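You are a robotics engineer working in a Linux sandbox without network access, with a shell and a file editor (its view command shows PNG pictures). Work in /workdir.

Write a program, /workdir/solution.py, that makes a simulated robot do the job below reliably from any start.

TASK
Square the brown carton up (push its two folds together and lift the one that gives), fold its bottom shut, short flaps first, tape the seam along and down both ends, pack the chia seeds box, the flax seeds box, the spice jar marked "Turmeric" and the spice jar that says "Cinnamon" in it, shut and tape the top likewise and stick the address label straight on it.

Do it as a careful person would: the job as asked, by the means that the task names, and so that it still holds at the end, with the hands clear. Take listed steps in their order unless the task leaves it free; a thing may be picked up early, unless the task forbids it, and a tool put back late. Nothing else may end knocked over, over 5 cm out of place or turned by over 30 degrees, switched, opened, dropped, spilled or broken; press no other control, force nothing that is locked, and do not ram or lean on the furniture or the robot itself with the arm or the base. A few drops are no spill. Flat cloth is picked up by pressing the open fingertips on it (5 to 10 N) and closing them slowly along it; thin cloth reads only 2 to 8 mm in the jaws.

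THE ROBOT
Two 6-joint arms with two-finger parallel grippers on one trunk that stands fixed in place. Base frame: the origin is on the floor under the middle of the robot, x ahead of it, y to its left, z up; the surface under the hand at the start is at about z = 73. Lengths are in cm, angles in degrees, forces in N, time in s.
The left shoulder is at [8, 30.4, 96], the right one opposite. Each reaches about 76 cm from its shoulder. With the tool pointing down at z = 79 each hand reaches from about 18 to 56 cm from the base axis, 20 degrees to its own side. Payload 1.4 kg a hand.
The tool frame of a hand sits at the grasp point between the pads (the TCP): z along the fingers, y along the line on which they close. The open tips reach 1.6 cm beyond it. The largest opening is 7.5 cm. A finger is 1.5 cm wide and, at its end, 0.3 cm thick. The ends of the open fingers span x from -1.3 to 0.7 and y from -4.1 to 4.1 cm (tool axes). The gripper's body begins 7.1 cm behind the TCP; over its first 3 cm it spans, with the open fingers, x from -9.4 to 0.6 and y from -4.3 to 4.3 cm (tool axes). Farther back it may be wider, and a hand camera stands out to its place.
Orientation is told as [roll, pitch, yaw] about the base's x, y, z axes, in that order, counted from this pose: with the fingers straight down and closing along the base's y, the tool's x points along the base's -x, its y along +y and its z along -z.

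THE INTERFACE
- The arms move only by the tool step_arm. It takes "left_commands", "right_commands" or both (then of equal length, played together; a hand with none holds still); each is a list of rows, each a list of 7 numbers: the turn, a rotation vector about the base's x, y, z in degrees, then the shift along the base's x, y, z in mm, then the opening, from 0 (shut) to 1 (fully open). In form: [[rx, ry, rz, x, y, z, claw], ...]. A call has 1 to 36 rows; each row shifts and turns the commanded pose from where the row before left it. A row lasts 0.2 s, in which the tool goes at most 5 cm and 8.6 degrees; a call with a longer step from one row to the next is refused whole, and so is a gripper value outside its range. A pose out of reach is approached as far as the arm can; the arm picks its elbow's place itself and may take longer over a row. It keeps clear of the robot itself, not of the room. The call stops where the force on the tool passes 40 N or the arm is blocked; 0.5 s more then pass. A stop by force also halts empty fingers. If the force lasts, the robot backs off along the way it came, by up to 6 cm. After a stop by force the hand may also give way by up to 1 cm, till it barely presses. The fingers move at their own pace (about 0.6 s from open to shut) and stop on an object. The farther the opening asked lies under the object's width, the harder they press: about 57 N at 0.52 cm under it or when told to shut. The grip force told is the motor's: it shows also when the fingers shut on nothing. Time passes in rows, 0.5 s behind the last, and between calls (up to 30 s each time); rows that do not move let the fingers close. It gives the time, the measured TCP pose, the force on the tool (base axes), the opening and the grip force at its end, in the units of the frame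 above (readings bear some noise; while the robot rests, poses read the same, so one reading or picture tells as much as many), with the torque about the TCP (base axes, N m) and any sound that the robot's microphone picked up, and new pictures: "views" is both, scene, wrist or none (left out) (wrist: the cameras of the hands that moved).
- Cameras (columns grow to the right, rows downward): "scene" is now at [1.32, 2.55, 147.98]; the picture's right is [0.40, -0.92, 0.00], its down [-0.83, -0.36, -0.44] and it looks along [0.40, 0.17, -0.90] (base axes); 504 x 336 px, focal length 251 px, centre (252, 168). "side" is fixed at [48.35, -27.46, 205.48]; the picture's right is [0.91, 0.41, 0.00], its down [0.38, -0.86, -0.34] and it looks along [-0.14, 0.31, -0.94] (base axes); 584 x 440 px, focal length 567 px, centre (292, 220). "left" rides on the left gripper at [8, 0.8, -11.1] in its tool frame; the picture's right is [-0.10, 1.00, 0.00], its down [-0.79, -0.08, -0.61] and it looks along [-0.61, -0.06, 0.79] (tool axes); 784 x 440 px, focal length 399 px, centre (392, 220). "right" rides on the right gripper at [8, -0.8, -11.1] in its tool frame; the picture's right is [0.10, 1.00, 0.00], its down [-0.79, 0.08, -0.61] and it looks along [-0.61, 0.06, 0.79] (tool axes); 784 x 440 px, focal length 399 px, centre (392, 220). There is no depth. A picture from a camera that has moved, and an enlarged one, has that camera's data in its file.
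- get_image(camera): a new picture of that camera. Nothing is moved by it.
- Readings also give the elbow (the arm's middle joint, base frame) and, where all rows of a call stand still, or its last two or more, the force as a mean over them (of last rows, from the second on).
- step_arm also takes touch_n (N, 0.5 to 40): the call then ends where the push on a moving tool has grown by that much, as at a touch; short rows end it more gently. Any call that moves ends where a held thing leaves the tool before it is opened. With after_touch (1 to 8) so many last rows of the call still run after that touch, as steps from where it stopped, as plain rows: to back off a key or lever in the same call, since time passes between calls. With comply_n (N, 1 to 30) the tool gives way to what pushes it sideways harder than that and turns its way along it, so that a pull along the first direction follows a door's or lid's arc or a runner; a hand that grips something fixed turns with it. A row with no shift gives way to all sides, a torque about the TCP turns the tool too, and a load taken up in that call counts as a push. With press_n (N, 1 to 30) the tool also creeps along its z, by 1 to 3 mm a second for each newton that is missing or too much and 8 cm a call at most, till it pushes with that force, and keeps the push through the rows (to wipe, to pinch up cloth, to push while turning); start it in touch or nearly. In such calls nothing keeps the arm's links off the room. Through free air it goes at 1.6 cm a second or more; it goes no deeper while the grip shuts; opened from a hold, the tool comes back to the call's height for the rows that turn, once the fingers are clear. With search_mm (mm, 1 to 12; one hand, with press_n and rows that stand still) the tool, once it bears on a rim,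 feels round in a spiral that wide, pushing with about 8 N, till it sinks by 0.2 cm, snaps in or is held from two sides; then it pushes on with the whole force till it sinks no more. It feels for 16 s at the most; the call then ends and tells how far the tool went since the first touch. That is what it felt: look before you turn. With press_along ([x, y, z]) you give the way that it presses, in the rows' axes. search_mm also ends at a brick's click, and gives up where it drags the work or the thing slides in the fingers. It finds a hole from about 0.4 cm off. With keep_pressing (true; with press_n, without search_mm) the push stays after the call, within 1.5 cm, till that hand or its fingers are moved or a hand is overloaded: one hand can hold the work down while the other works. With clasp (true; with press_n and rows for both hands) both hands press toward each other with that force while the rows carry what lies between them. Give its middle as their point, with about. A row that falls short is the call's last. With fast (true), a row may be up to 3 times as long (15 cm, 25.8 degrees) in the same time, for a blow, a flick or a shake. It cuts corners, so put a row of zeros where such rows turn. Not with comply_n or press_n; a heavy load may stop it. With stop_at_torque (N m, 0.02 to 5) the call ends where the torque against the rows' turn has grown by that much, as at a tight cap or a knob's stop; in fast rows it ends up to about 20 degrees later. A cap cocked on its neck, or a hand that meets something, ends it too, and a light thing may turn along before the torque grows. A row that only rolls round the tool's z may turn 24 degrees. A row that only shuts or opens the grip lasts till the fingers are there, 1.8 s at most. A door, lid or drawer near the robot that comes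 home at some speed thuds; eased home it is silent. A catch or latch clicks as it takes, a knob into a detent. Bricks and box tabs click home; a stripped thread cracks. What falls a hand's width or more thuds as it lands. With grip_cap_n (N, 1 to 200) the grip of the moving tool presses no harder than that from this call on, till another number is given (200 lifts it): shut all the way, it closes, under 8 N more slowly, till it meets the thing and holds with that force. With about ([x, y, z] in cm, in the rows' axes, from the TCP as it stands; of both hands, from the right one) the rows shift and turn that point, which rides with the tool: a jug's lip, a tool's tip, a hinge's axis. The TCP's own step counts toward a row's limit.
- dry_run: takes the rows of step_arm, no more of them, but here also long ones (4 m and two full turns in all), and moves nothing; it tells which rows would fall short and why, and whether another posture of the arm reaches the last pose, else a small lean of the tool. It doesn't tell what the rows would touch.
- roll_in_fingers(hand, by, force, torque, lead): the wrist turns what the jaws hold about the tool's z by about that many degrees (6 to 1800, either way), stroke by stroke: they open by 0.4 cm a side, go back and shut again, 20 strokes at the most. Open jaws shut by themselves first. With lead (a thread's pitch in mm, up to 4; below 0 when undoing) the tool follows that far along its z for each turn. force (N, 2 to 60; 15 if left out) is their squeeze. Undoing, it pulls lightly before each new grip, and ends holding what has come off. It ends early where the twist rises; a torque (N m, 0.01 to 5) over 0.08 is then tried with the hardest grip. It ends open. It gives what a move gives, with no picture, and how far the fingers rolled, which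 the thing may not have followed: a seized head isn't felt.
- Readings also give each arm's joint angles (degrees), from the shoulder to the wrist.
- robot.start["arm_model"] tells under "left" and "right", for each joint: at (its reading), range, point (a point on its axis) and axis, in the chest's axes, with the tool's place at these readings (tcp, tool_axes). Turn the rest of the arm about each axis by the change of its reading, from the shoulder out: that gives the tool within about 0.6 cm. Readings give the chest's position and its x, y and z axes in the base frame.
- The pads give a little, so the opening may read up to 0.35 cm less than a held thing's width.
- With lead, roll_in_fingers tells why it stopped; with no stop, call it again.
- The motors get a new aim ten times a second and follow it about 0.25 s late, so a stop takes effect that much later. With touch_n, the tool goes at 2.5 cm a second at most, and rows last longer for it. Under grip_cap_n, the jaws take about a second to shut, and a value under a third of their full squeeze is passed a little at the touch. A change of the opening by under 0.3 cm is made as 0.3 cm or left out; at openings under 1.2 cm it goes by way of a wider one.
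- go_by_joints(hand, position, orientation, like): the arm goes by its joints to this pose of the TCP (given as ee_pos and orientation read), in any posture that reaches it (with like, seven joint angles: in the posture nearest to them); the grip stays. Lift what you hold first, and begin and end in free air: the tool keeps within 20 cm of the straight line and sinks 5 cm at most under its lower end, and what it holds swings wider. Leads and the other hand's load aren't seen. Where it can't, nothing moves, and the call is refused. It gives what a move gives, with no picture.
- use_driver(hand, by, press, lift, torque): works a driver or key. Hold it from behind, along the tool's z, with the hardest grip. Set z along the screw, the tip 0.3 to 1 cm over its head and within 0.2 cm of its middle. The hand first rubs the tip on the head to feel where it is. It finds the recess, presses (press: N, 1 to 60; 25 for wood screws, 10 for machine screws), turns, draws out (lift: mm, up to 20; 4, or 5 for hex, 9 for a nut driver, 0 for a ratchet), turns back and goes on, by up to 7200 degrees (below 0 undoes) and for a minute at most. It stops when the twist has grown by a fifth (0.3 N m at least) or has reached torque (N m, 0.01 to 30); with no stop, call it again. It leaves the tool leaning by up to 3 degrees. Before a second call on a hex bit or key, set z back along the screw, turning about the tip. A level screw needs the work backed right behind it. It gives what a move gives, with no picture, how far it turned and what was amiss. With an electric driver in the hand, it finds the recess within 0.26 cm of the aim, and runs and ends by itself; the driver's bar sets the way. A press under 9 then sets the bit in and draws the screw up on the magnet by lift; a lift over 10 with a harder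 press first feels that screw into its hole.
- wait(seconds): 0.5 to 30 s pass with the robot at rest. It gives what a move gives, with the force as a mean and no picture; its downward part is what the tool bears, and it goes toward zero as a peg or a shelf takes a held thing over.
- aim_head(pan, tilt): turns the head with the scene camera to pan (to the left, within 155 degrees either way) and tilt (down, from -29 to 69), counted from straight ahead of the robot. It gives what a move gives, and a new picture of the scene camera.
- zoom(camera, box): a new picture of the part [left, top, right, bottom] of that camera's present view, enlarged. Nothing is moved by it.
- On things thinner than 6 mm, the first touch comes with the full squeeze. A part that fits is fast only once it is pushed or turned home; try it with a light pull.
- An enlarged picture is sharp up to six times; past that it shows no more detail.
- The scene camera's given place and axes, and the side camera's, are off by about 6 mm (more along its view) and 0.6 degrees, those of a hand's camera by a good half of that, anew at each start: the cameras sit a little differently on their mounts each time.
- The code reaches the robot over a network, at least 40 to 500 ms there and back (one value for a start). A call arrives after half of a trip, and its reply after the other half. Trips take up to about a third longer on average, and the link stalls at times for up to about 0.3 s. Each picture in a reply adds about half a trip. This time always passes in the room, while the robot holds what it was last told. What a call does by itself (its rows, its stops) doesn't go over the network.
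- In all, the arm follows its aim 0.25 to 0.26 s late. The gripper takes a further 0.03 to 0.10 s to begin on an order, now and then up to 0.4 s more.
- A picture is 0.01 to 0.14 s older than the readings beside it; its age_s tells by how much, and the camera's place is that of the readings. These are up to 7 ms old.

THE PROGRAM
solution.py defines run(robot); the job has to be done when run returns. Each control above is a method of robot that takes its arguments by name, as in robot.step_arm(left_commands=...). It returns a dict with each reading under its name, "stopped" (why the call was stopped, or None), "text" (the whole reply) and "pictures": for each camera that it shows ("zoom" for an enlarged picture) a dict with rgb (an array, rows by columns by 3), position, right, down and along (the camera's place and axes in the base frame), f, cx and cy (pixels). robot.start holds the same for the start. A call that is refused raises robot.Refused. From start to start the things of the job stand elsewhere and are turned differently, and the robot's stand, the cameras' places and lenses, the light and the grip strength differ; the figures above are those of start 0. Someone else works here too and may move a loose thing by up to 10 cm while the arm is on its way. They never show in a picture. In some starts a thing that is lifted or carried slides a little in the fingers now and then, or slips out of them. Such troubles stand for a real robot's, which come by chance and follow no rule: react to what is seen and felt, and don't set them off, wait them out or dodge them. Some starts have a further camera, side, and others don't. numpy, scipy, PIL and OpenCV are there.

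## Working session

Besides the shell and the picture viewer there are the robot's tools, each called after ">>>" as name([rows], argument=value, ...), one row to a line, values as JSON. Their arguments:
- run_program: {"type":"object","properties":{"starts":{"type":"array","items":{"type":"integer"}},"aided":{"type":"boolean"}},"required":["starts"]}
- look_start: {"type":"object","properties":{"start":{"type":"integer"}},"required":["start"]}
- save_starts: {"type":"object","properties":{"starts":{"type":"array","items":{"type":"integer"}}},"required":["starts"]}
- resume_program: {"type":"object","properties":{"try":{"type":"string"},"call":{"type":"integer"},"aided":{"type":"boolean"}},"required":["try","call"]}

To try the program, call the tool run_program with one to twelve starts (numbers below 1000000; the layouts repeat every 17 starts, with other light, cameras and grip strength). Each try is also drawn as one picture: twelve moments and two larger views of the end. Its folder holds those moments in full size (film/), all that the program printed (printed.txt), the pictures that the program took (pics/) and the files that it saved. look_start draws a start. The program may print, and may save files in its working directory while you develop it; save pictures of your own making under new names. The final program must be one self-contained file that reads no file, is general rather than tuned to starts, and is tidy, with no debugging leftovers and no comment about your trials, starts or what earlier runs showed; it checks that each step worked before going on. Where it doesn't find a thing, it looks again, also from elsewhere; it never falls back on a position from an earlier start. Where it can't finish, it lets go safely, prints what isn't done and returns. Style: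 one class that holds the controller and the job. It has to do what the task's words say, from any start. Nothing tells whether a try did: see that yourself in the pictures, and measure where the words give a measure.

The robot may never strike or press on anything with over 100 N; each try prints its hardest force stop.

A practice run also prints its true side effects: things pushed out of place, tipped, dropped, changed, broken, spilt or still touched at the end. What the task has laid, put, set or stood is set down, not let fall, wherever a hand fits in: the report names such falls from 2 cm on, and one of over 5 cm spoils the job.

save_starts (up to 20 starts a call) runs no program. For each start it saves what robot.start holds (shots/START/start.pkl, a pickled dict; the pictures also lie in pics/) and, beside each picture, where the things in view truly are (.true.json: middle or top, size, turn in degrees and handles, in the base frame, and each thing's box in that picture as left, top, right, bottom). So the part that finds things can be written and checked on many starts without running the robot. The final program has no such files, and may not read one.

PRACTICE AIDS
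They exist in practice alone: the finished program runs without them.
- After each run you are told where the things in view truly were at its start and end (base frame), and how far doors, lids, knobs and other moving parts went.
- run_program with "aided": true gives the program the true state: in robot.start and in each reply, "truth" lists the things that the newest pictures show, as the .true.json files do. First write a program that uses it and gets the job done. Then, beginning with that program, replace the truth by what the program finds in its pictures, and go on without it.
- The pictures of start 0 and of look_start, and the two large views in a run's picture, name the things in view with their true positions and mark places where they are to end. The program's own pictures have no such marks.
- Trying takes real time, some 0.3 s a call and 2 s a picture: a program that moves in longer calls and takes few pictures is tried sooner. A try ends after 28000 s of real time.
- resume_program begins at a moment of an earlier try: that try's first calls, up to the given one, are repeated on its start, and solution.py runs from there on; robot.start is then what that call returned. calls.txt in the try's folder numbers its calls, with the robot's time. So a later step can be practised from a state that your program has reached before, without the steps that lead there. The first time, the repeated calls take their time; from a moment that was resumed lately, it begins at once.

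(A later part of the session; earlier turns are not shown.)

View /workdir/view/a.png

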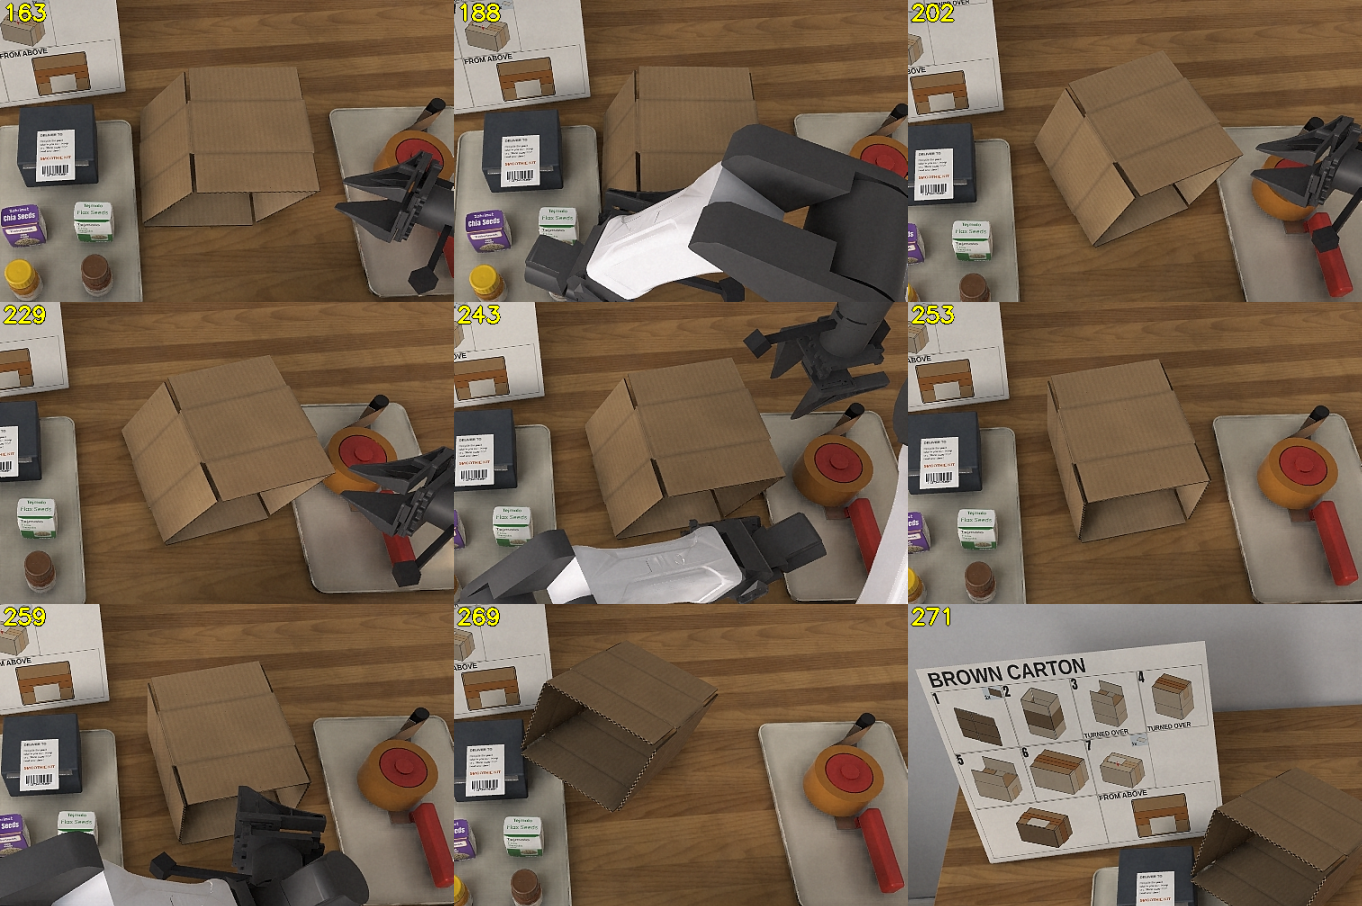

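```bash
cd /workdir && grep -n "NEAR, \|^NEAR\|def uppermost\|def lying" -A3 src/b_models.py | head -40; cat > /tmp/a.py <<'EOF'
from S import *
b=bot('128_start209',68)
b.solids={k:v for k,v in b.solids.items()}
c0=dict(bot('128_start209',219).carton)
for skew in (55,90):
  for yaw in (-110,-94,-75):
    for x in (41,44,48,54):
      out=[]
      for y in (-13,-24):
        c=dict(c0,skew=skew); p=carton_place(c); c=moved(c,(x-p[0],y-p[1],0),yaw-p[2])
        for hand in SIDE:
            for wall in (1,3):
                w,r,pl,de,le=b.flap_grips(hand,wall,[c,c],2.6); k=r.argmax()
                out.append(f'{hand[0]}{wall} {r[k]:5.2f} {(r>.2).sum():3d}')
        out.append('|')
      print(skew,yaw,x,*out)
EOF
time ./py /tmp/a.py
```

```text
5:NEAR, RIGHT, FAR, LEFT = range(4)
6-# The skew is the angle between two walls: 0 when the carton is flat and 90 when it is square.
7-SQUARE_ENOUGH, OVERBEND = 86, 134
8-
--
60:def lying(carton):
61-    return abs(carton['frame'][2, 2]) < .5
62-
63-
64:def uppermost(carton):
65-    """The long wall of a lying carton that faces up."""
66-    return FAR if carton['frame'][2, 1] > 0 else NEAR
67-
--
80:    opposite = [FAR, RIGHT, NEAR, LEFT]
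81-    return {'frame': frame @ turn(X, 180), 'skew': 90, 'upper': carton['lower'][opposite], 'lower': carton['upper'][opposite]}
82-
83-
--
108:def lying_carton(x, y, yaw, skew):
109-    """The carton on its front wall, whose middle is at x, y."""
110-    frame = standing(x, y, yaw, TABLE + BOARD + WIDTH / 2) @ turn(X, 90)
111-    return {'frame': frame, 'skew': skew, 'upper': np.zeros(4), 'lower': np.zeros(4)}
--
244:def lying_gun_model(values):
245-    return gun_model(standing(*values, GUN_LEVEL))
246-
247-
55 -110 41 l1 -0.55   0 l3 -0.27   0 r1 -0.51   0 r3 -0.07   0 | l1 -0.51   0 l3 -0.56   0 r1 -0.54   0 r3 -0.07   0 |
55 -110 44 l1 -0.54   0 l3 -0.25   0 r1 -0.22   0 r3  0.47   3 | l1 -0.55   0 l3 -0.26   0 r1 -0.32   0 r3  0.50  18 |
55 -110 48 l1 -0.50   0 l3 -0.22   0 r1 -0.26   0 r3  0.47   3 | l1 -0.50   0 l3 -0.23   0 r1 -0.26   0 r3  0.31   4 |
55 -110 54 l1 -0.33   0 l3 -0.30   0 r1 -0.21   0 r3  0.30   2 | l1 -0.52   0 l3 -0.00   0 r1 -0.40   0 r3 -0.28   0 |
55 -94 41 l1 -0.55   0 l3 -0.21   0 r1 -0.23   0 r3 -0.21   0 | l1 -3.46   0 l3 -0.51   0 r1 -0.22   0 r3 -0.24   0 |
55 -94 44 l1 -0.59   0 l3 -0.30   0 r1 -0.26   0 r3 -0.12   0 | l1 -3.80   0 l3 -0.50   0 r1 -0.26   0 r3 -0.27   0 |
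55 -94 48 l1 -0.52   0 l3 -0.23   0 r1 -0.28   0 r3 -0.23   0 | l1 -3.96   0 l3 -0.23   0 r1 -0.28   0 r3 -0.23   0 |
55 -94 54 l1 -0.51   0 l3 -0.30   0 r1 -0.24   0 r3 -0.32   0 | l1 -5.25   0 l3 -0.28   0 r1 -0.33   0 r3 -0.33   0 |
55 -75 41 l1 -6.57   0 l3 -0.56   0 r1 -0.26   0 r3 -0.28   0 | l1 -15.12   0 l3 -3.30   0 r1 -0.29   0 r3 -0.21   0 |
55 -75 44 l1 -6.76   0 l3 -0.50   0 r1 -0.23   0 r3 -0.27   0 | l1 -15.43   0 l3 -2.81   0 r1 -0.20   0 r3 -0.27   0 |
55 -75 48 l1 -7.04   0 l3 -0.51   0 r1 -0.33   0 r3 -0.26   0 | l1 -16.04   0 l3 -2.04   0 r1 -0.21   0 r3 -0.26   0 |
55 -75 54 l1 -5.15   0 l3 -0.22   0 r1 -0.20   0 r3 -0.23   0 | l1 -12.90   0 l3 -0.67   0 r1 -0.23   0 r3 -0.37   0 |
90 -110 41 l1 -0.19   0 l3 -0.17   0 r1 -0.19   0 r3  0.15   0 | l1 -0.51   0 l3 -0.17   0 r1 -0.20   0 r3  0.90  20 |
90 -110 44 l1 -0.17   0 l3 -0.04   0 r1  0.09   0 r3  0.15   0 | l1 -0.56   0 l3 -0.02   0 r1 -0.17   0 r3  0.53  31 |
90 -110 48 l1 -0.17   0 l3 -0.04   0 r1 -0.17   0 r3  0.22   1 | l1 -0.49   0 l3 -0.02   0 r1 -0.17   0 r3 -0.02   0 |
90 -110 54 l1 -0.02   0 l3 -0.04   0 r1 -0.02   0 r3  0.16   0 | l1 -0.04   0 l3 -0.02   0 r1 -0.02   0 r3 -0.02   0 |
90 -94 41 l1  0.50   2 l3 -0.17   0 r1 -0.19   0 r3  0.11   0 | l1 -1.52   0 l3  0.05   0 r1 -0.24   0 r3 -0.17   0 |
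90 -94 44 l1  0.24   1 l3 -0.17   0 r1 -0.17   0 r3 -0.17   0 | l1 -2.03   0 l3 -0.17   0 r1 -0.17   0 r3 -0.17   0 |
90 -94 48 l1 -0.20   0 l3 -0.02   0 r1 -0.17   0 r3 -0.02   0 | l1 -2.93   0 l3 -0.02   0 r1 -0.17   0 r3 -0.02   0 |
90 -94 54 l1 -0.02   0 l3 -0.02   0 r1 -0.02   0 r3 -0.02   0 | l1 -4.70   0 l3 -0.02   0 r1 -0.02   0 r3 -0.02   0 |
90 -75 41 l1 -7.15   0 l3 -0.19   0 r1 -0.17   0 r3 -0.19   0 | l1 -18.01   0 l3 -0.53   0 r1 -0.17   0 r3 -0.19   0 |
90 -75 44 l1 -7.49   0 l3  0.68   2 r1 -0.17   0 r3 -0.17   0 | l1 -18.43   0 l3 -0.53   0 r1 -0.17   0 r3 -0.17   0 |
90 -75 48 l1 -7.80   0 l3  1.00  41 r1 -0.02   0 r3 -0.17   0 | l1 -18.94   0 l3 -0.60   0 r1 -0.02   0 r3 -0.17   0 |
90 -75 54 l1 -3.65   0 l3  0.92  78 r1 -0.02   0 r3 -0.02   0 | l1 -14.52   0 l3 -0.12   0 r1 -0.02   0 r3 -0.02   0 |
real	0m21.897s
user	0m20.460s
sys	0m1.592s
```

```bash
cd /workdir && for d in runs/{0[6-9]*,100,108,119,127}_start*; do [ -f $d/log.txt ] && grep -B1 "TROUBLE" $d/log.txt | grep -v '^--' | paste - - | sed "s|^|${d#runs/} |; s/'//g; s/ *TROUBLE//" | cut -c1-150 | head -2; done | grep -v "^0[67]" | tail -60
```

```text
083_start76 [213] in [shut_long_flaps, fold_long_flap, turn_flap, take_flap, travel, move, follow, commands]	 the left arm cannot reach that far
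083_start76 [528] in [tape_shut, lay_gun, travel, move, follow, commands]	 the right arm cannot reach that far
083_start79 [383] in [pack, carry_goods, steer]	 something is in the way of the left hand
083_start80 [177] in [set_upright, align_carton, park, travel, move, follow, send, send]	 an arm was stopped: stopped in row 12 (left hand): the held 
083_start80   SEARCH q=0.65 at [ 13.9 -41.2  84.3] yaw -86.7 skew 93 up [42. 88. 36. 88.] [191]  C=[16.9, 48.3, 84.1] yaw -122.0 tilt 39 backB=-37 rig
083_start81 [129] in [square_up, align_carton, park, travel, move, follow, send, send]	 an arm was stopped: stopped in row 16 (left hand): the held th
083_start81   SEARCH q=0.37 at [85.3 26.6 84.3] yaw -159.2 skew 86 up [90. 90. -7. 90.] [147]  C=[-1.8, 90.4, 11.4] yaw -65.0 tilt 92	 lost sight of t
083_start82 [256] in [tape_shut, tape_seam, hold_long_flaps]	 the long flaps did not shut
083_start82 [535] in [tape_shut, tape_seam, hold_long_flaps]	 the long flaps did not shut
083_start83 [362] in [pack, carry_goods, steer]	 something is in the way of the left hand
083_start83 [630] in [stick_label, press_label, dabs, choose, best, best]	 found no way to press the label on
087_start151 [272] in [tape_shut, tape_seam, roll_tape]	 the roller got stuck
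087_start151 [328] in [tape_shut, tape_seam, roll_tape]	 the roller got stuck
087_start85 [372] in [pack, carry_goods, move, follow, send, send]	 an arm was stopped: stopped in row 6 (left hand): the held thing left the tool; th
087_start87 [369] in [lay_over, place_carton]	 could not bring the carton to its place
087_start87 [423] in [lay_over, place_carton]	 could not bring the carton to its place
087_start98 [477] in [pack, carry_goods, steer]	 something is in the way of the right hand
087_start98 did not find the turmeric jar	   TROUBLE did not find the turmeric jar
093_start98 [382] in [pack, carry_goods, steer]	 something is in the way of the left hand
093_start98 [411] in [pack, carry_goods, steer]	 something is in the way of the left hand
095_start98 [382] in [pack, carry_goods, travel, move, follow, send, send]	 an arm was stopped: stopped in row 8 (left hand): the held thing left the 
095_start98 [507] in [pack, best_plan, best, best]	 found no way to pack the turmeric jar
096_start1    width 3.53 [-0.05 -0.07 -0.2 ]	 chia seeds box something is in the way of the left hand
096_start5    width 5.51 [-0.04  0.03 -0.15]	 chia seeds box something is in the way of the left hand
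096_start5    width 5.49 [-0.09  0.01 -0.22]	 flax seeds box something is in the way of the left hand
096_start9    check [-0.9   0.03 -2.02] 0.18 206.22	 cinnamon jar the cinnamon jar is no longer where it was
097_start1    found flax seeds box 0.43 [40.62 23.59  3.65] (7.4, 5.6, 3.6)	 found no way to stand the flax seeds box up
097_start1   SEARCH q=1.33 at [41.  -7.9 79.8] yaw -102.0 skew 4 up [ 0. -0. -0.  0.] [156]  	 found no way to stand the flax seeds box up
097_start5    found flax seeds box 0.32 [38.23 17.78  8.03] (7.4, 3.6, 5.6)	 the flax seeds box does not stand
097_start5    found flax seeds box 0.41 [38.15 18.17 67.69] (7.4, 3.6, 5.6)	 the flax seeds box does not stand
098_start157 [421] in [pack, carry_goods, travel, move, follow, send, send]	 an arm was stopped: stopped in row 1 (right hand): the held thing left th
098_start157 [440] in [pack, carry_goods, check_thing]	 the turmeric jar is no longer where it was
098_start159 [312] in [tape_shut, tape_seam, roll_tape, follow, send, send]	 an arm was stopped: out of reach
098_start162 [111] in [square_up, overbend, follow, send, send]	 an arm was stopped: stopped in row 34 (right hand): the force on the tool passed its 
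098_start162 [357] in [pack, best_plan, best, best]	 found no way to pack the flax seeds box
098_start163 [376] in [tape_shut, tape_seam, tape_right_end, roll_tape]	 the roller got stuck
100_start167 [425] in [pack, carry_goods, steer]	 something is in the way of the right hand
100_start167 [461] in [pack, carry_goods, steer]	 something is in the way of the right hand
100_start168 [130] in [set_upright, stand_up, take_flap]	 did not get hold of the flap
100_start169 [144] in [set_upright, stand_up, take_flap]	 did not get hold of the flap
100_start171 [522] in [tape_shut, tape_seam, roll_tape]	 the roller got stuck
100_start171 [576] in [tape_shut, tape_seam, roll_tape]	 the roller got stuck
100_start172 [335] in [set_upright, align_carton]	 could not lay the carton straight
100_start172 [392] in [set_upright, align_carton]	 could not lay the carton straight
108_start177 [224] in [tape_shut, fetch_gun, take_gun, move, follow, send, send]	 an arm was stopped: stopped in row 7 (right hand): the held thing le
108_start182 [94] in [square_up, start_opening, confirm_carton]	 the carton is no longer where it was
108_start182 [111] in [square_up, start_opening, confirm_carton]	 the carton is no longer where it was
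108_start186 [517] in [stick_label, find_stuck_label]	 the label is not on the carton
108_start186 [531] in [stick_label, find_stuck_label]	 the label is not on the carton
108_start187 [407] in [pack, carry_goods, move, follow, send, send]	 an arm was stopped: stopped in row 5 (left hand): the held thing left the tool; t
108_start188 [370] in [pack, carry_goods, move, follow, send, send]	 an arm was stopped: stopped in row 5 (left hand): the held thing left the tool; t
119_start189 [339] in [lay_over, place_carton]	 could not bring the carton to its place
119_start189 [391] in [lay_over, place_carton]	 could not bring the carton to its place
119_start195 [309] in [set_upright, stand_up, take_flap]	 did not get hold of the flap
119_start195   SEARCH q=0.77 at [ 50.8 -15.6  79.8] yaw -44.0 skew 90 up [-0.  0. -0. -0.] [323]  	 lost sight of the carton
127_start206 [235] in [square_up, overbend, choose, best, best]	 found no way to push the fold
127_start206 [272] in [square_up, overbend, choose, best, best]	 found no way to push the fold
127_start207 [388] in [pack, best_plan, best, best]	 found no way to pack the turmeric jar
127_start207 [418] in [pack, best_plan, best, best]	 found no way to pack the turmeric jar
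127_start211 [383] in [pack, carry_goods, move, follow, send, send]	 an arm was stopped: stopped in row 7 (right hand): the held thing left the tool; 
```

```bash
cd /workdir && cp src_127/h_carry.py src/h_carry.py && grep -n "^def tool" -A12 src/a_geometry.py && grep -n "^def turn" -A8 src/a_geometry.py && sed -n 1,125p src/b_models.py && grep -n "def clear_view" -A16 src/f_survey.py
```

```text
108:def tool(along, camera_side, tip):
109-    """The pose of a hand whose fingers point along a direction and end at a point."""
110-    z = unit(along)
111-    y = unit(np.cross(z, camera_side))
112-    return pose(np.stack(np.broadcast_arrays(np.cross(y, z), y, z), -1), tip - TIP * z)
113-
114-
115-def pushing(frame, force, at=TIP * Z, torque=0):
116-    """A waypoint at which a hand exerts a force at a point of its own."""
117-    return frame, np.r_[force, np.cross(frame[:3, :3] @ at, force) + torque]
118-
119-
120-def with_wrench(waypoint):
81:def turn(axis, angle, about=(0, 0, 0)):
82-    rotation = spin(np.multiply.outer(angle, axis))
83-    return pose(rotation, about - rotation @ np.asarray(about, float))
84-
85-
86-def standing(x, y, yaw, z=TABLE):
87-    return shift(np.stack(np.broadcast_arrays(x, y, z), -1)) @ turn(Z, yaw)
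88-
89-
# ---------------------------------------------------------------- the carton

# Inner measures of the carton; its frame has x along the long walls and z along the tube.
LENGTH, WIDTH, HEIGHT, BOARD, FLAP, FLUTE = 18., 13., 9.6, .35, 6.5, .772
NEAR, RIGHT, FAR, LEFT = range(4)
# The skew is the angle between two walls: 0 when the carton is flat and 90 when it is square.
SQUARE_ENOUGH, OVERBEND = 86, 134


def wall_frames(carton):
    """A frame in the middle of each wall's inner face, with x along the wall and y pointing inwards."""
    lean = WIDTH * np.array([cos(carton['skew']), sin(carton['skew']), 0])
    first, second = np.array([(-LENGTH / 2, -WIDTH / 2, 0), (LENGTH / 2, -WIDTH / 2, 0)])
    middles = (first + second) / 2, second + lean / 2, (first + second) / 2 + lean, first + lean / 2
    headings = 0, carton['skew'], 180, carton['skew'] + 180
    return [carton['frame'] @ shift(middle) @ turn(Z, heading) for middle, heading in zip(middles, headings)]


def flap_frame(carton, wall, angle, end=1):
    """A frame in the middle of a flap's crease, with z along the flap and y off its inner face."""
    crease = HEIGHT / 2 - BOARD * (wall % 2)
    return wall_frames(carton)[wall] @ turn(Y, 90 - 90 * end) @ shift(crease * Z) @ turn(X, -np.asarray(angle))


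def carton_panels(carton):
    panels = {}
    for wall, frame in enumerate(wall_frames(carton)):
        half, crease = (WIDTH if wall % 2 else LENGTH) / 2, HEIGHT / 2 - BOARD * (wall % 2)
        panels['wall', wall] = box(frame, (-half, -BOARD, -crease), (half, 0, crease))
        for name, end in (('upper', 1), ('lower', -1)):
            panels[name, wall] = box(flap_frame(carton, wall, carton[name][wall], end),
                                     (.2 - half, -BOARD, 0), (half - .2, 0, FLAP))
    return panels


def carton_middle(carton):
    """The middle of the tube in the carton's frame."""
    return WIDTH / 2 * np.array([cos(carton['skew']), sin(carton['skew']) - 1, 0])


def carton_place(carton):
    """The x and y of the tube's middle, and its yaw."""
    return np.r_[apply(carton['frame'], carton_middle(carton))[:2], yaw_of(carton['frame'])]


def carton_top(carton):
    """A frame in the middle of the shut upper flaps' outer face, with x along their seam."""
    return carton['frame'] @ shift(carton_middle(carton) + (HEIGHT / 2 + BOARD) * Z)


def carton_solids(carton):
    return list(carton_panels(carton).values())


def moved(carton, offset=(0, 0, 0), yaw=0):
    """The carton's state after a shift and a turn about its middle."""
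    return dict(carton, frame=shift(offset) @ turn(Z, yaw, apply(carton['frame'], carton_middle(carton))) @ carton['frame'])


def lying(carton):
    return abs(carton['frame'][2, 2]) < .5


def uppermost(carton):
    """The long wall of a lying carton that faces up."""
    return FAR if carton['frame'][2, 1] > 0 else NEAR


def resting(carton, frame, x, y):
    """A pose of the carton, moved so that it rests on the table with its middle over x, y."""
    points = np.concatenate([corners(solid) for solid in carton_solids(dict(carton, frame=frame))])
    return shift((x - frame[0, 3], y - frame[1, 3], TABLE - points[:, 2].min())) @ frame


def tipped(carton, x, y):
    """The state after a quarter turn away from the robot. A lying carton's upper flaps are those that point at the robot."""
    frame = resting(carton, turn(carton['frame'][:3, 0], -90) @ carton['frame'], x, y)
    if lying(carton):
        return dict(carton, frame=frame)
    opposite = [FAR, RIGHT, NEAR, LEFT]
    return {'frame': frame @ turn(X, 180), 'skew': 90, 'upper': carton['lower'][opposite], 'lower': carton['upper'][opposite]}


def falls(carton):
    """The states that a carton may tip into; one that stands with its taped end up may roll on till it is upright."""
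    first = tipped(carton, *WORK_SPOT[:2])
    return [first, tipped(first, *WORK_SPOT[:2])] if carton.get('taped') else [first]


def variants(carton):
    """The states that a carton may be in if its creases have not kept or taken their bends."""
    rigid = carton['lower'].min() > 80
    if lying(carton):
        return [dict(carton, skew=skew) for skew in ([90] if rigid else [2, 20, 38, 55, 72, 88, 110])]
    if carton.get('taped'):
        return [carton]
    uppers = carton['upper'], (0, 0, 0, 0), (0, 60, 0, 60), (0, 88, 42, 88), (42, 88, 42, 88), (90, 90, 90, 90)
    return [dict(carton, skew=skew, upper=np.array(upper, float))
            for skew in ([90] if rigid else [45, 65, 88, 112]) for upper in uppers if abs(skew - 90) < 10 or max(upper) < 70]


def moving_panels(cartons):
    """The panels of a carton that passes through several states, each with one pose for each state."""
    states = [carton_panels(carton) for carton in cartons]
    return {name: (np.array([state[name][0] for state in states]), half) for name, (_, half) in states[0].items()}


def lying_carton(x, y, yaw, skew):
    """The carton on its front wall, whose middle is at x, y."""
    frame = standing(x, y, yaw, TABLE + BOARD + WIDTH / 2) @ turn(X, 90)
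    return {'frame': frame, 'skew': skew, 'upper': np.zeros(4), 'lower': np.zeros(4)}


def outline(solids):
    """Boxes as a model to fit: their edges and themselves."""
    solids = list(solids)
    return np.concatenate([box_edges(solid) for solid in solids]), solids


def drum(frame, radius, low, high):
    """A cylinder round a frame's z as a model to fit."""
    edges = np.concatenate([ring_edges(frame, z * Z, radius) for z in (low, high)])
    half = .97 * radius * np.array([cos(22.5), sin(22.5)])
    return edges, [box(frame @ turn(Z, angle), (*-half, low), (*half, high)) for angle in (0, 45, 90, 135)]

159:    def clear_view(self, points):
160-        """Takes the arms out of the head's sight of the points."""
161-        for hand in SIDE:
162-            centres, radii = self.balls(hand)
163-            if hidden(self.head['position'], points, [], (centres, radii + 1.5)).any():
164-                self.park(hand)
165-
166-    def for_carton(self, picture):
167-        """The picture with what else stands in it, its tape, and each pixel's likeness: 1 for card or tape, -1 for table."""
168-        others = [solid for name in (*THINGS, 'tape gun') for solid in self.solids[name]]
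169-        image = cv2.GaussianBlur(tones(picture['rgb']), (0, 0), 1)
170-        likeness = np.interp(self.paleness(image), (-.8, -.55, -.4, .08, .2, .62, .8), (1, 0, -1, -1, 1, 1, -.1))
171-        likeness *= np.interp(image[..., 0] - np.median(image[..., 0]), (-1, -.5), (0, 1))
172-        likeness = cv2.morphologyEx(likeness.astype(np.float32), cv2.MORPH_OPEN, np.ones((4, 4)))
173-        off_table = box(np.eye(4), (10, -90, TABLE - .1), (self.table_edge + .5, 60, TABLE))
174-        likeness *= uncovered(picture) * ~silhouette(picture, [off_table, *others])
175-        tape = (self.paleness(image) < -.6) & (likeness > 0)
```

```bash
cd /workdir && cat > /tmp/e.py <<'EOF'
from tools.ed import sub
f='src/g_open.py'
sub(f,'''        half = (LENGTH + WIDTH * abs(cos(skew))) / 2
''','''        if soft and skew > 45:
            self.align_tube()
            return
        half = (LENGTH + WIDTH * abs(cos(skew))) / 2
''')
sub(f,'''            hemmed_in = np.interp(self.bending_room(places), (.7, .8, 3), (3, .5, 0)) * (50 < skew <= SQUARE_ENOUGH)
            return beyond + (off_middle + cramped) / 10 + hemmed_in
''','''            return beyond + (off_middle + cramped) / 10
''')
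s=open(f).read()
a=s.index("            if soft and skew > 50:\n                self.lead_carton"); z=s.index("            if skew < 9:\n                self.find_flat_carton")
body=s[a:z].split("            else:\n")[1]
s=s[:a]+''.join(l[4:] for l in body.splitlines(True))+s[z:]
open(f,'w').write(s)
sub(f,'''    def tow_carton(self):
        """Pulls the open tube into reach by its lowest flap, as it would shear under a push from above.

        It trails the fingertips, so a pull to the side also turns it.
        """
''','''    def align_tube(self):
        """Brings the open tube, which would shear under a push from above, into reach and away from the goods."""
        distances = np.arange(3, 12, .5)
        right_side = np.linspace((LENGTH / 2 + 2, -HEIGHT / 2 - FLAP, 0), (LENGTH / 2 + 2, HEIGHT / 2 + FLAP, 0), 9)
        for _ in range(3):
            place, (x, y) = carton_place(self.carton), self.carton['frame'][:2, 3]
            twist = wrap(-92 - place[2])
            places = place + np.outer(distances, self.carton['frame'][:3, 0])
            free = self.floor_room(places, right_side) > 0
            hemmed_in = self.carton['skew'] <= SQUARE_ENOUGH and self.bending_room(place, OVERBEND - 3) < .7
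            if free[0] and (hemmed_in or y > -2 or abs(twist) > 12.5):
                cost = np.maximum(2.5 - self.bending_room(places), 0) + np.maximum(places[:, 1] + 8, 0)
                distance = distances[np.argmin(cost + abs(distances - abs(twist) / 2) / 9 + 99 * ~free)]
                self.shove_carton(distance, np.clip(twist, -3 * distance, 3 * distance))
            elif abs(x - 48.7) > 4 or y < -27 or abs(twist) > 12.5:
                self.tow_carton()
            else:
                return
            self.check_carton(skew=8)

    def shove_carton(self, distance, twist):
        """Pushes the open tube to the right with the open left fingers low on its left wall, which lines up with them."""
        self.park('right')
        e = self.carton['frame'][:3, 0]
        states = [moved(self.carton, t * distance * e, t * twist) for t in (0, 0, 0, .25, .5, .75, 1, 1, 1)]
        walls = np.array([wall_frames(state)[LEFT] for state in states])
        gaps = shift(-np.outer([3, 1.8, .5, .5, .5, .5, .5, 1.8, 3], e) + np.outer([6, 0, 0, 0, 0, 0, 0, 0, 6], Z))
        below, lean, swing, side = grid([3.5, 2, .5], np.arange(10, 71, 10), [-15, 0, 15], [1, -1])
        grips = tool(np.outer(cos(lean), X) + np.outer(sin(lean), Y), np.outer(side, Y), np.zeros(3))
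        grips = shift(np.outer(below, X) - BOARD * Y) @ turn(Y, swing) @ grips
        around = self.obstacles(['carton']) + list(moving_panels(states).values())
        way = self.choose('push the carton aside', 'left', gaps @ walls @ grips[:, None], around,
                          abs(swing) / 50 + abs(below - 2) / 8, opening=FULL_OPENING, tips=3)
        self.travel('left', way[0], FULL_OPENING, hold=0)
        self.confirm_carton()
        self.move('left', *way[1:], step=1)
        self.carton = states[-1]

    def tow_carton(self):
        """Pulls the open tube by its lowest flap. It trails the fingertips, so a pull to the side also turns it."""
''')
sub('src/h_carry.py','''        start = self.carton['frame']
        twist = wrap(yaw - yaw_of(start))
''','''        self.park('right')
        start = self.carton['frame']
        twist = wrap(yaw - yaw_of(start))
''')
EOF
PYTHONPATH=. python3 /tmp/e.py; sed -n 18,60p src/g_open.py; cat > /tmp/a.py <<'EOF'
from S import *
b=bot('128_start209',68)
c0=dict(bot('128_start209',219).carton)
class Stop(Exception): pass
G=grid([3.5, 2, .5], np.arange(10, 71, 10), [-15, 0, 15], [1, -1])
def choose(what,hand,C,obs,cost,**o):
    r=b.rate(hand,C,obs,**o); k=np.argmax(np.where(r>min(.2,r.max()-.05),r-cost,-9)); print(f'{r[k]:5.2f} {(r>.2).sum():3d}',[float(g[k]) for g in G],end=' | '); raise Stop
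b.choose=choose; b.park=lambda *a:None
for skew in (45,55,90):
  for yaw in (-110,-94,-75):
    for x in (43,48,53):
      print(skew,yaw,x,end=': ')
      for y in (-12.3,-20):
        c=lying_carton(x,y,yaw,skew); b.carton=c
        try: b.shove_carton(6,np.clip(-92-yaw,-18,18))
        except Stop: pass
      print()
EOF
./py /tmp/a.py
```

```text
    def align_carton(self):
        """Brings the lying carton to where the arms can work on it, with the flaps of its free end towards the robot."""
        skew, soft = self.carton['skew'], self.carton['lower'].min() < 80
        if soft and skew > 45:
            self.align_tube()
            return
        half = (LENGTH + WIDTH * abs(cos(skew))) / 2
        u, v = grid(np.linspace(-1, 1, 11), np.linspace(-1, 1, 9))
        rim = np.column_stack([u * half, v * (HEIGHT / 2 + FLAP), 0 * u])[np.maximum(abs(u), abs(v)) == 1]
        fingers = np.array([(half + 2, side * 4.2, 0) for side in (1, -1)])

        def awkwardness(places):
            x, y, yaw = places.T
            beyond = np.maximum([2 * (abs(x - 49) - 2.7), abs(y + 17) - 15, abs(wrap(yaw + 95)) - (10 if soft else 24)], 0).sum(0)
            room = self.floor_room(places, np.vstack([rim, fingers]))
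            off_middle = abs(x - 48) / 2 + abs(y + 19) / 8 + abs(wrap(yaw + 95)) / 6
            cramped = np.interp(room, (-9, .2, 1.5), (30, 1, 0)) + 2 * np.maximum(self.table_edge + 12.8 - x, 0)
            if skew < 9:
                return beyond + off_middle + cramped + np.interp(self.bending_room(places), (-4, 1.5), (6, 0))
            return beyond + (off_middle + cramped) / 10

        places = np.column_stack(grid(np.arange(44, 55, 1.), np.arange(-32, -5, .5), np.arange(-103, -84, 4.)))
        goal = places[awkwardness(places).argmin()]
        for attempt in range(6):
            here = carton_place(self.carton)
            here[2] = goal[2] + wrap(here[2] - goal[2])
            if np.diff(awkwardness(np.array([goal, here]))) < 1.8 + .5 * attempt:
                return
            share = np.linspace(0, 1, 13)[:, None]
            bends = np.column_stack(grid(np.arange(-6, 7, 1.5), np.arange(-6, 7, 1.5), [-20, 0, 20]))[:, None]
            ways = here + (goal - here) * share + bends * np.sin(np.pi * share)**.5
            room = np.minimum(self.floor_room(ways[:, 1:-1], rim), 1.5).mean(1)
            way = ways[np.argmax(room - np.linalg.norm(bends[:, 0] * (1, 1, .2), axis=1) / 40)]
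            self.drag_carton(way[:max(2, np.cumprod(abs(way[:, 2] - here[2]) < 70).sum())])
            self.park()
            if skew < 9:
                self.find_flat_carton(self.overview())
            else:
                self.check_carton(skew=8 * soft)
        raise Trouble('could not lay the carton straight')

    def slide_carton(self, ways, force):
        """Presses fingertips on the carton at the second pose of their ways and takes it along to the last but one."""
45 -110 43:  0.91   9 [2.0, 70.0, 0.0, -1.0] |  0.44   1 [3.5, 70.0, 15.0, -1.0] | 
45 -110 48:  0.51   2 [3.5, 70.0, 15.0, -1.0] | -3.38   0 [3.5, 60.0, 15.0, 1.0] | 
45 -110 53: -3.73   0 [3.5, 60.0, 15.0, -1.0] | -7.56   0 [3.5, 70.0, 15.0, -1.0] | 
45 -94 43:  1.00  10 [2.0, 70.0, 0.0, -1.0] | -0.24   0 [3.5, 70.0, 15.0, -1.0] | 
45 -94 48:  0.94   2 [2.0, 70.0, 15.0, -1.0] | -0.24   0 [3.5, 70.0, 15.0, 1.0] | 
45 -94 53: -0.91   0 [3.5, 60.0, 15.0, 1.0] | -3.95   0 [3.5, 70.0, 15.0, 1.0] | 
45 -75 43:  1.00   5 [2.0, 70.0, 15.0, -1.0] | -2.18   0 [3.5, 70.0, 15.0, -1.0] | 
45 -75 48: -0.66   0 [3.5, 70.0, 15.0, -1.0] | -2.40   0 [3.5, 70.0, 15.0, 1.0] | 
45 -75 53: -2.62   0 [3.5, 70.0, 15.0, 1.0] | -6.50   0 [3.5, 70.0, 15.0, 1.0] | 
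55 -110 43:  1.00  10 [0.5, 70.0, 0.0, -1.0] |  1.00   6 [2.0, 70.0, 15.0, -1.0] | 
55 -110 48:  0.67   5 [2.0, 60.0, 15.0, -1.0] | -2.04   0 [3.5, 70.0, 15.0, -1.0] | 
55 -110 53: -2.87   0 [3.5, 60.0, 15.0, -1.0] | -6.35   0 [3.5, 70.0, 15.0, -1.0] | 
55 -94 43:  1.00  11 [0.5, 70.0, 0.0, -1.0] |  1.00   3 [0.5, 70.0, 15.0, -1.0] | 
55 -94 48:  1.00   7 [0.5, 70.0, 15.0, -1.0] | -0.40   0 [3.5, 70.0, 15.0, 1.0] | 
55 -94 53:  0.09   0 [2.0, 70.0, 15.0, -1.0] | -1.66   0 [3.5, 70.0, 15.0, 1.0] | 
55 -75 43:  1.00   9 [0.5, 70.0, 0.0, -1.0] |  0.62   1 [2.0, 70.0, 15.0, -1.0] | 
55 -75 48:  1.00   3 [0.5, 70.0, 15.0, -1.0] | -2.24   0 [3.5, 70.0, 15.0, -1.0] | 
55 -75 53: -1.04   0 [3.5, 70.0, 15.0, 1.0] | -4.09   0 [3.5, 70.0, 15.0, 1.0] | 
90 -110 43: -0.72   0 [2.0, 40.0, 0.0, -1.0] | -0.69   0 [2.0, 40.0, 0.0, -1.0] | 
90 -110 48: -0.60   0 [2.0, 40.0, 15.0, 1.0] | -0.56   0 [0.5, 70.0, 15.0, -1.0] | 
90 -110 53: -0.66   0 [2.0, 40.0, 15.0, -1.0] | -2.81   0 [3.5, 50.0, 15.0, -1.0] | 
90 -94 43: -0.60   0 [0.5, 40.0, 0.0, -1.0] | -0.60   0 [0.5, 40.0, 0.0, -1.0] | 
90 -94 48: -0.51   0 [2.0, 30.0, -15.0, 1.0] | -0.59   0 [2.0, 40.0, 0.0, -1.0] | 
90 -94 53: -0.47   0 [0.5, 30.0, 0.0, 1.0] | -0.54   0 [2.0, 70.0, -15.0, -1.0] | 
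90 -75 43: -0.72   0 [2.0, 40.0, 0.0, -1.0] | -0.72   0 [2.0, 40.0, 0.0, -1.0] | 
90 -75 48: -0.56   0 [2.0, 10.0, 15.0, -1.0] | -0.13   0 [2.0, 50.0, 15.0, -1.0] | 
90 -75 53: -0.72   0 [0.5, 40.0, 15.0, -1.0] | -1.15   0 [3.5, 40.0, 15.0, -1.0] | 
```

```bash
cd /workdir && sed -i 's/grid(\[3.5, 2, .5\], np.arange(10, 71, 10), \[-15, 0, 15\], \[1, -1\])/grid([3.5, 2, .5, -1], np.arange(10, 111, 10), [-15, 0, 15, 30], [1, -1])/' src/g_open.py /tmp/a.py && sed -i "s/end=' | '); raise Stop/end=' | '); (r[k]<0 and x==48 and yaw==-94 and b.why(1)); raise Stop/; s/(45,55,90)/(55,85)/; s/(-12.3,-20)/(-12.3,-18)/" /tmp/a.py && ./py /tmp/a.py | cut -c1-260; grep -n "^FINGER_BALLS" -A12 src/*.py | cut -c1-170
```

```text
55 -110 43:  1.00  24 [0.5, 70.0, 0.0, -1.0] |  1.00  30 [0.5, 70.0, 15.0, -1.0] | 
55 -110 48:  0.67  16 [2.0, 60.0, 15.0, -1.0] |  1.00  16 [2.0, 70.0, 30.0, -1.0] | 
55 -110 53:  0.61   7 [2.0, 60.0, 30.0, -1.0] | -0.83   0 [3.5, 30.0, 30.0, 1.0] | 
55 -94 43:  1.00  25 [0.5, 70.0, 0.0, -1.0] |  0.80  34 [0.5, 70.0, 0.0, -1.0] | 
55 -94 48:  1.00  25 [0.5, 70.0, 15.0, -1.0] |  0.52  24 [2.0, 70.0, 15.0, -1.0] | 
55 -94 53:  1.00  14 [0.5, 70.0, 30.0, -1.0] |  0.79   6 [0.5, 100.0, 30.0, 1.0] | 
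55 -75 43:  1.00  23 [0.5, 70.0, 0.0, -1.0] |  1.00  16 [0.5, 70.0, 15.0, -1.0] | 
55 -75 48:  1.00  14 [0.5, 70.0, 15.0, -1.0] |  0.91   5 [2.0, 70.0, 30.0, -1.0] | 
55 -75 53:  0.75   4 [2.0, 70.0, 30.0, -1.0] | -0.51   0 [-1.0, 110.0, -15.0, 1.0] | 
85 -110 43:  0.22   3 [-1.0, 50.0, 0.0, -1.0] |  0.22   2 [-1.0, 50.0, 15.0, -1.0] | 
85 -110 48:  0.22   2 [-1.0, 50.0, 15.0, -1.0] |  0.22   2 [-1.0, 50.0, 15.0, -1.0] | 
85 -110 53:  0.15   0 [-1.0, 50.0, 30.0, -1.0] |  0.22   1 [-1.0, 50.0, 30.0, -1.0] | 
85 -94 43:  0.24   3 [-1.0, 50.0, 0.0, -1.0] |  0.24   4 [-1.0, 50.0, 0.0, -1.0] | 
85 -94 48:  0.24   3 [-1.0, 50.0, 0.0, -1.0] |  0.24   3 [-1.0, 50.0, 0.0, -1.0] | 
85 -94 53:  0.24   2 [-1.0, 50.0, 15.0, -1.0] |  0.24   2 [-1.0, 50.0, 15.0, -1.0] | 
85 -75 43:  0.23   4 [-1.0, 50.0, 0.0, -1.0] |  0.23   3 [-1.0, 50.0, 0.0, -1.0] | 
85 -75 48:  0.23   3 [-1.0, 50.0, 0.0, -1.0] |  0.23   2 [-1.0, 50.0, 15.0, -1.0] | 
85 -75 53:  0.23   2 [-1.0, 50.0, 15.0, -1.0] |  0.23   1 [-1.0, 50.0, 30.0, -1.0] | 
src/a_geometry.py:30:FINGER_BALLS = np.array([
src/a_geometry.py-31-    (-.55, 1.45, .15), (.45, 1.45, .15), (-1.6, .3, .3), (.3, .3, .35), (-2.6, -.9, .45), (.1, -.9, .5),
src/a_geometry.py-32-    (-3.7, -2.1, .6), (-.2, -2.3, .8), (-4.9, -3.4, .8), (-.7, -4.2, 1.3), (-6.6, -5.1, 1.), (-.8, -5.8, 1.4),
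src/a_geometry.py-33-    (-8.4, -6.2, 1.1), (-3.4, -4.8, 1.4), (-5.3, -5.7, 1.4)])
src/a_geometry.py-34-HAND_BALLS = np.array(
src/a_geometry.py-35-    [(x, y, -7.4, 1.3) for x in (-8.1, -5.6, -3.2, -.7) for y in (-3, 0, 3)]
src/a_geometry.py-36-    + [(-4.4, 0, -11, 3.), (-4.4, 0, -14, 3.), (-8, 0, -10, 1.6)]
src/a_geometry.py-37-    + [(x, 0, -12.3, .6) for x in (0, 2, 4, 6)] + [(8.6, 0, -12, 1.9)])
src/a_geometry.py-38-# The radii of the balls along an arm from wrist to shoulder, and how much more room the controller keeps between arms.
src/a_geometry.py-39-LINK_RADII = np.array([3.6, 4, 4.2, 4.2, 4.2, 4.2, 4.4, 4.8, 5.5, 4.6, 4.6, 4.8, 6.5])
src/a_geometry.py-40-LINK_MARGINS = np.array([0, 1, 1.2, 1.2, 1, 1.5, 2.8, 2.4, 2, .5, 0, 0, 0])
src/a_geometry.py-41-
src/a_geometry.py-42-
```

```bash
cd /workdir && sed -i 's/FIRST, LAST = 0, 3/FIRST, LAST = 0, 2/' dev/_w.py && ./build dev/allm.py && python3 tools/mock3.py dev/allm.py 5 2 2>&1 | tail -5 | cut -c1-200; ./build dev/_w.py; cut -c1-200 runs/127_start207/log.txt | grep -v -e found -e "  cal" -e overlap -e confirm | sed -n '/07stan/,/12fold/p'
```

```text
The carton is packed, taped and labelled.
5 mock ok t=1264 cpu=16
The carton is packed, taped and labelled.
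2 mock ok t=1191 cpu=14
[325] 07stanupri t=876 real=915 cpu=68
   chia seeds box True left 0.29 [-0.57 -0.   -0.82] [ 40.97 -19.38  73.7 ]
   check [-0.01 -0.06 -2.24] 0.46 106.62
   width 3.54 [-0.11 -0.04 -0.11]
   down [-0.   -0.01 -0.21]
  m q=1.17 at [ 39.1 -15.5  78.2] yaw -100.1 skew 90 up [ 3. -1. -1.  2.] [347]  
   packed [3.57 2.05] -3.28 0.54
[348] 08packchiaseedbox t=924 real=960 cpu=70
   flax seeds box True left 0.32 [-0.57 -0.   -0.82] [ 42.02 -12.75  73.7 ]
   check [-0.06 -0.01 -0.27] 0.49 105.64
   width 3.54 [-0.   -0.08 -0.12]
   down [-0.01 -0.03 -0.17]
  m q=1.15 at [ 39.1 -15.5  78.2] yaw -100.2 skew 90 up [ 2. -1. -1.  2.] [370]  
   packed [-3.16  2.07] -1.53 0.55
[371] 09packflaxseedbox t=972 real=1007 cpu=72
   turmeric jar False left 1.00 [-0.26 -0.   -0.97] [34.5 14.  73.5]
   check [0.48 0.13 0.02] 0.41 223.72
   width 3.86 [-0.15  0.07 -0.18]
   down [ 0.04 -0.02 -0.16]
[388] in ['pack', 'best_plan', 'best', 'best']
  SEARCH q=1.16 at [ 39.2 -15.6  78.2] yaw -100.2 skew 90 up [ 1. -0. -0.  3.] [401]  
   turmeric jar False left 1.00 [-0.26 -0.   -0.97] [44.5  5.  73.5]
   check [ 0.28  0.05 -0.09] 0.39 222.78
   width 3.81 [-0.06  0.11 -0.13]
   down [ 0.03 -0.18 -0.1 ]
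[418] in ['pack', 'best_plan', 'best', 'best']
  SEARCH q=1.16 at [ 39.2 -15.6  78.2] yaw -100.2 skew 90 up [ 1. -0.  0.  3.] [431]  
   turmeric jar False right 1.00 [-0.5  -0.   -0.87] [ 51.5 -25.   73. ]
   check [ 0.2   0.18 -0.02] 0.42 214.00
   width 3.83 [-0.07 -0.04 -0.18]
   down [-0.01 -0.02 -0.19]
   turmeric jar 1 right 0.44 [-0.17 -0.   -0.98] [ 35.13 -18.3   73.7 ]
   check [ 0.34  0.11 -0.  ] 0.46 141.46
   width 3.78 [-0.08  0.15 -0.28]
   down [ 0.01  0.02 -0.19]
  m q=1.15 at [ 39.2 -15.6  78.2] yaw -100.5 skew 90 up [ 2. -1. -0.  2.] [470]  
[470] 10packturmjar t=1160 real=1216 cpu=103
   cinnamon jar True right 0.39 [-0.17 -0.   -0.98] [ 36.3  -11.83  73.7 ]
   check [0.08 0.07 0.02] 0.39 254.02
   width 3.81 [-0.03 -0.06 -0.23]
   down [0.11 0.11 0.  ]
  m q=1.17 at [ 39.2 -15.6  78.2] yaw -100.6 skew 90 up [ 2. -1.  2.  2.] [492]  
[492] 11packcinnjar t=1204 real=1261 cpu=105
  m q=1.25 at [ 39.2 -15.4  78.2] yaw -99.4 skew 89 up [ 1. 60. -0. 59.] [504]  
[504] 12foldshortopflap t=1248 real=1304 cpu=107
```

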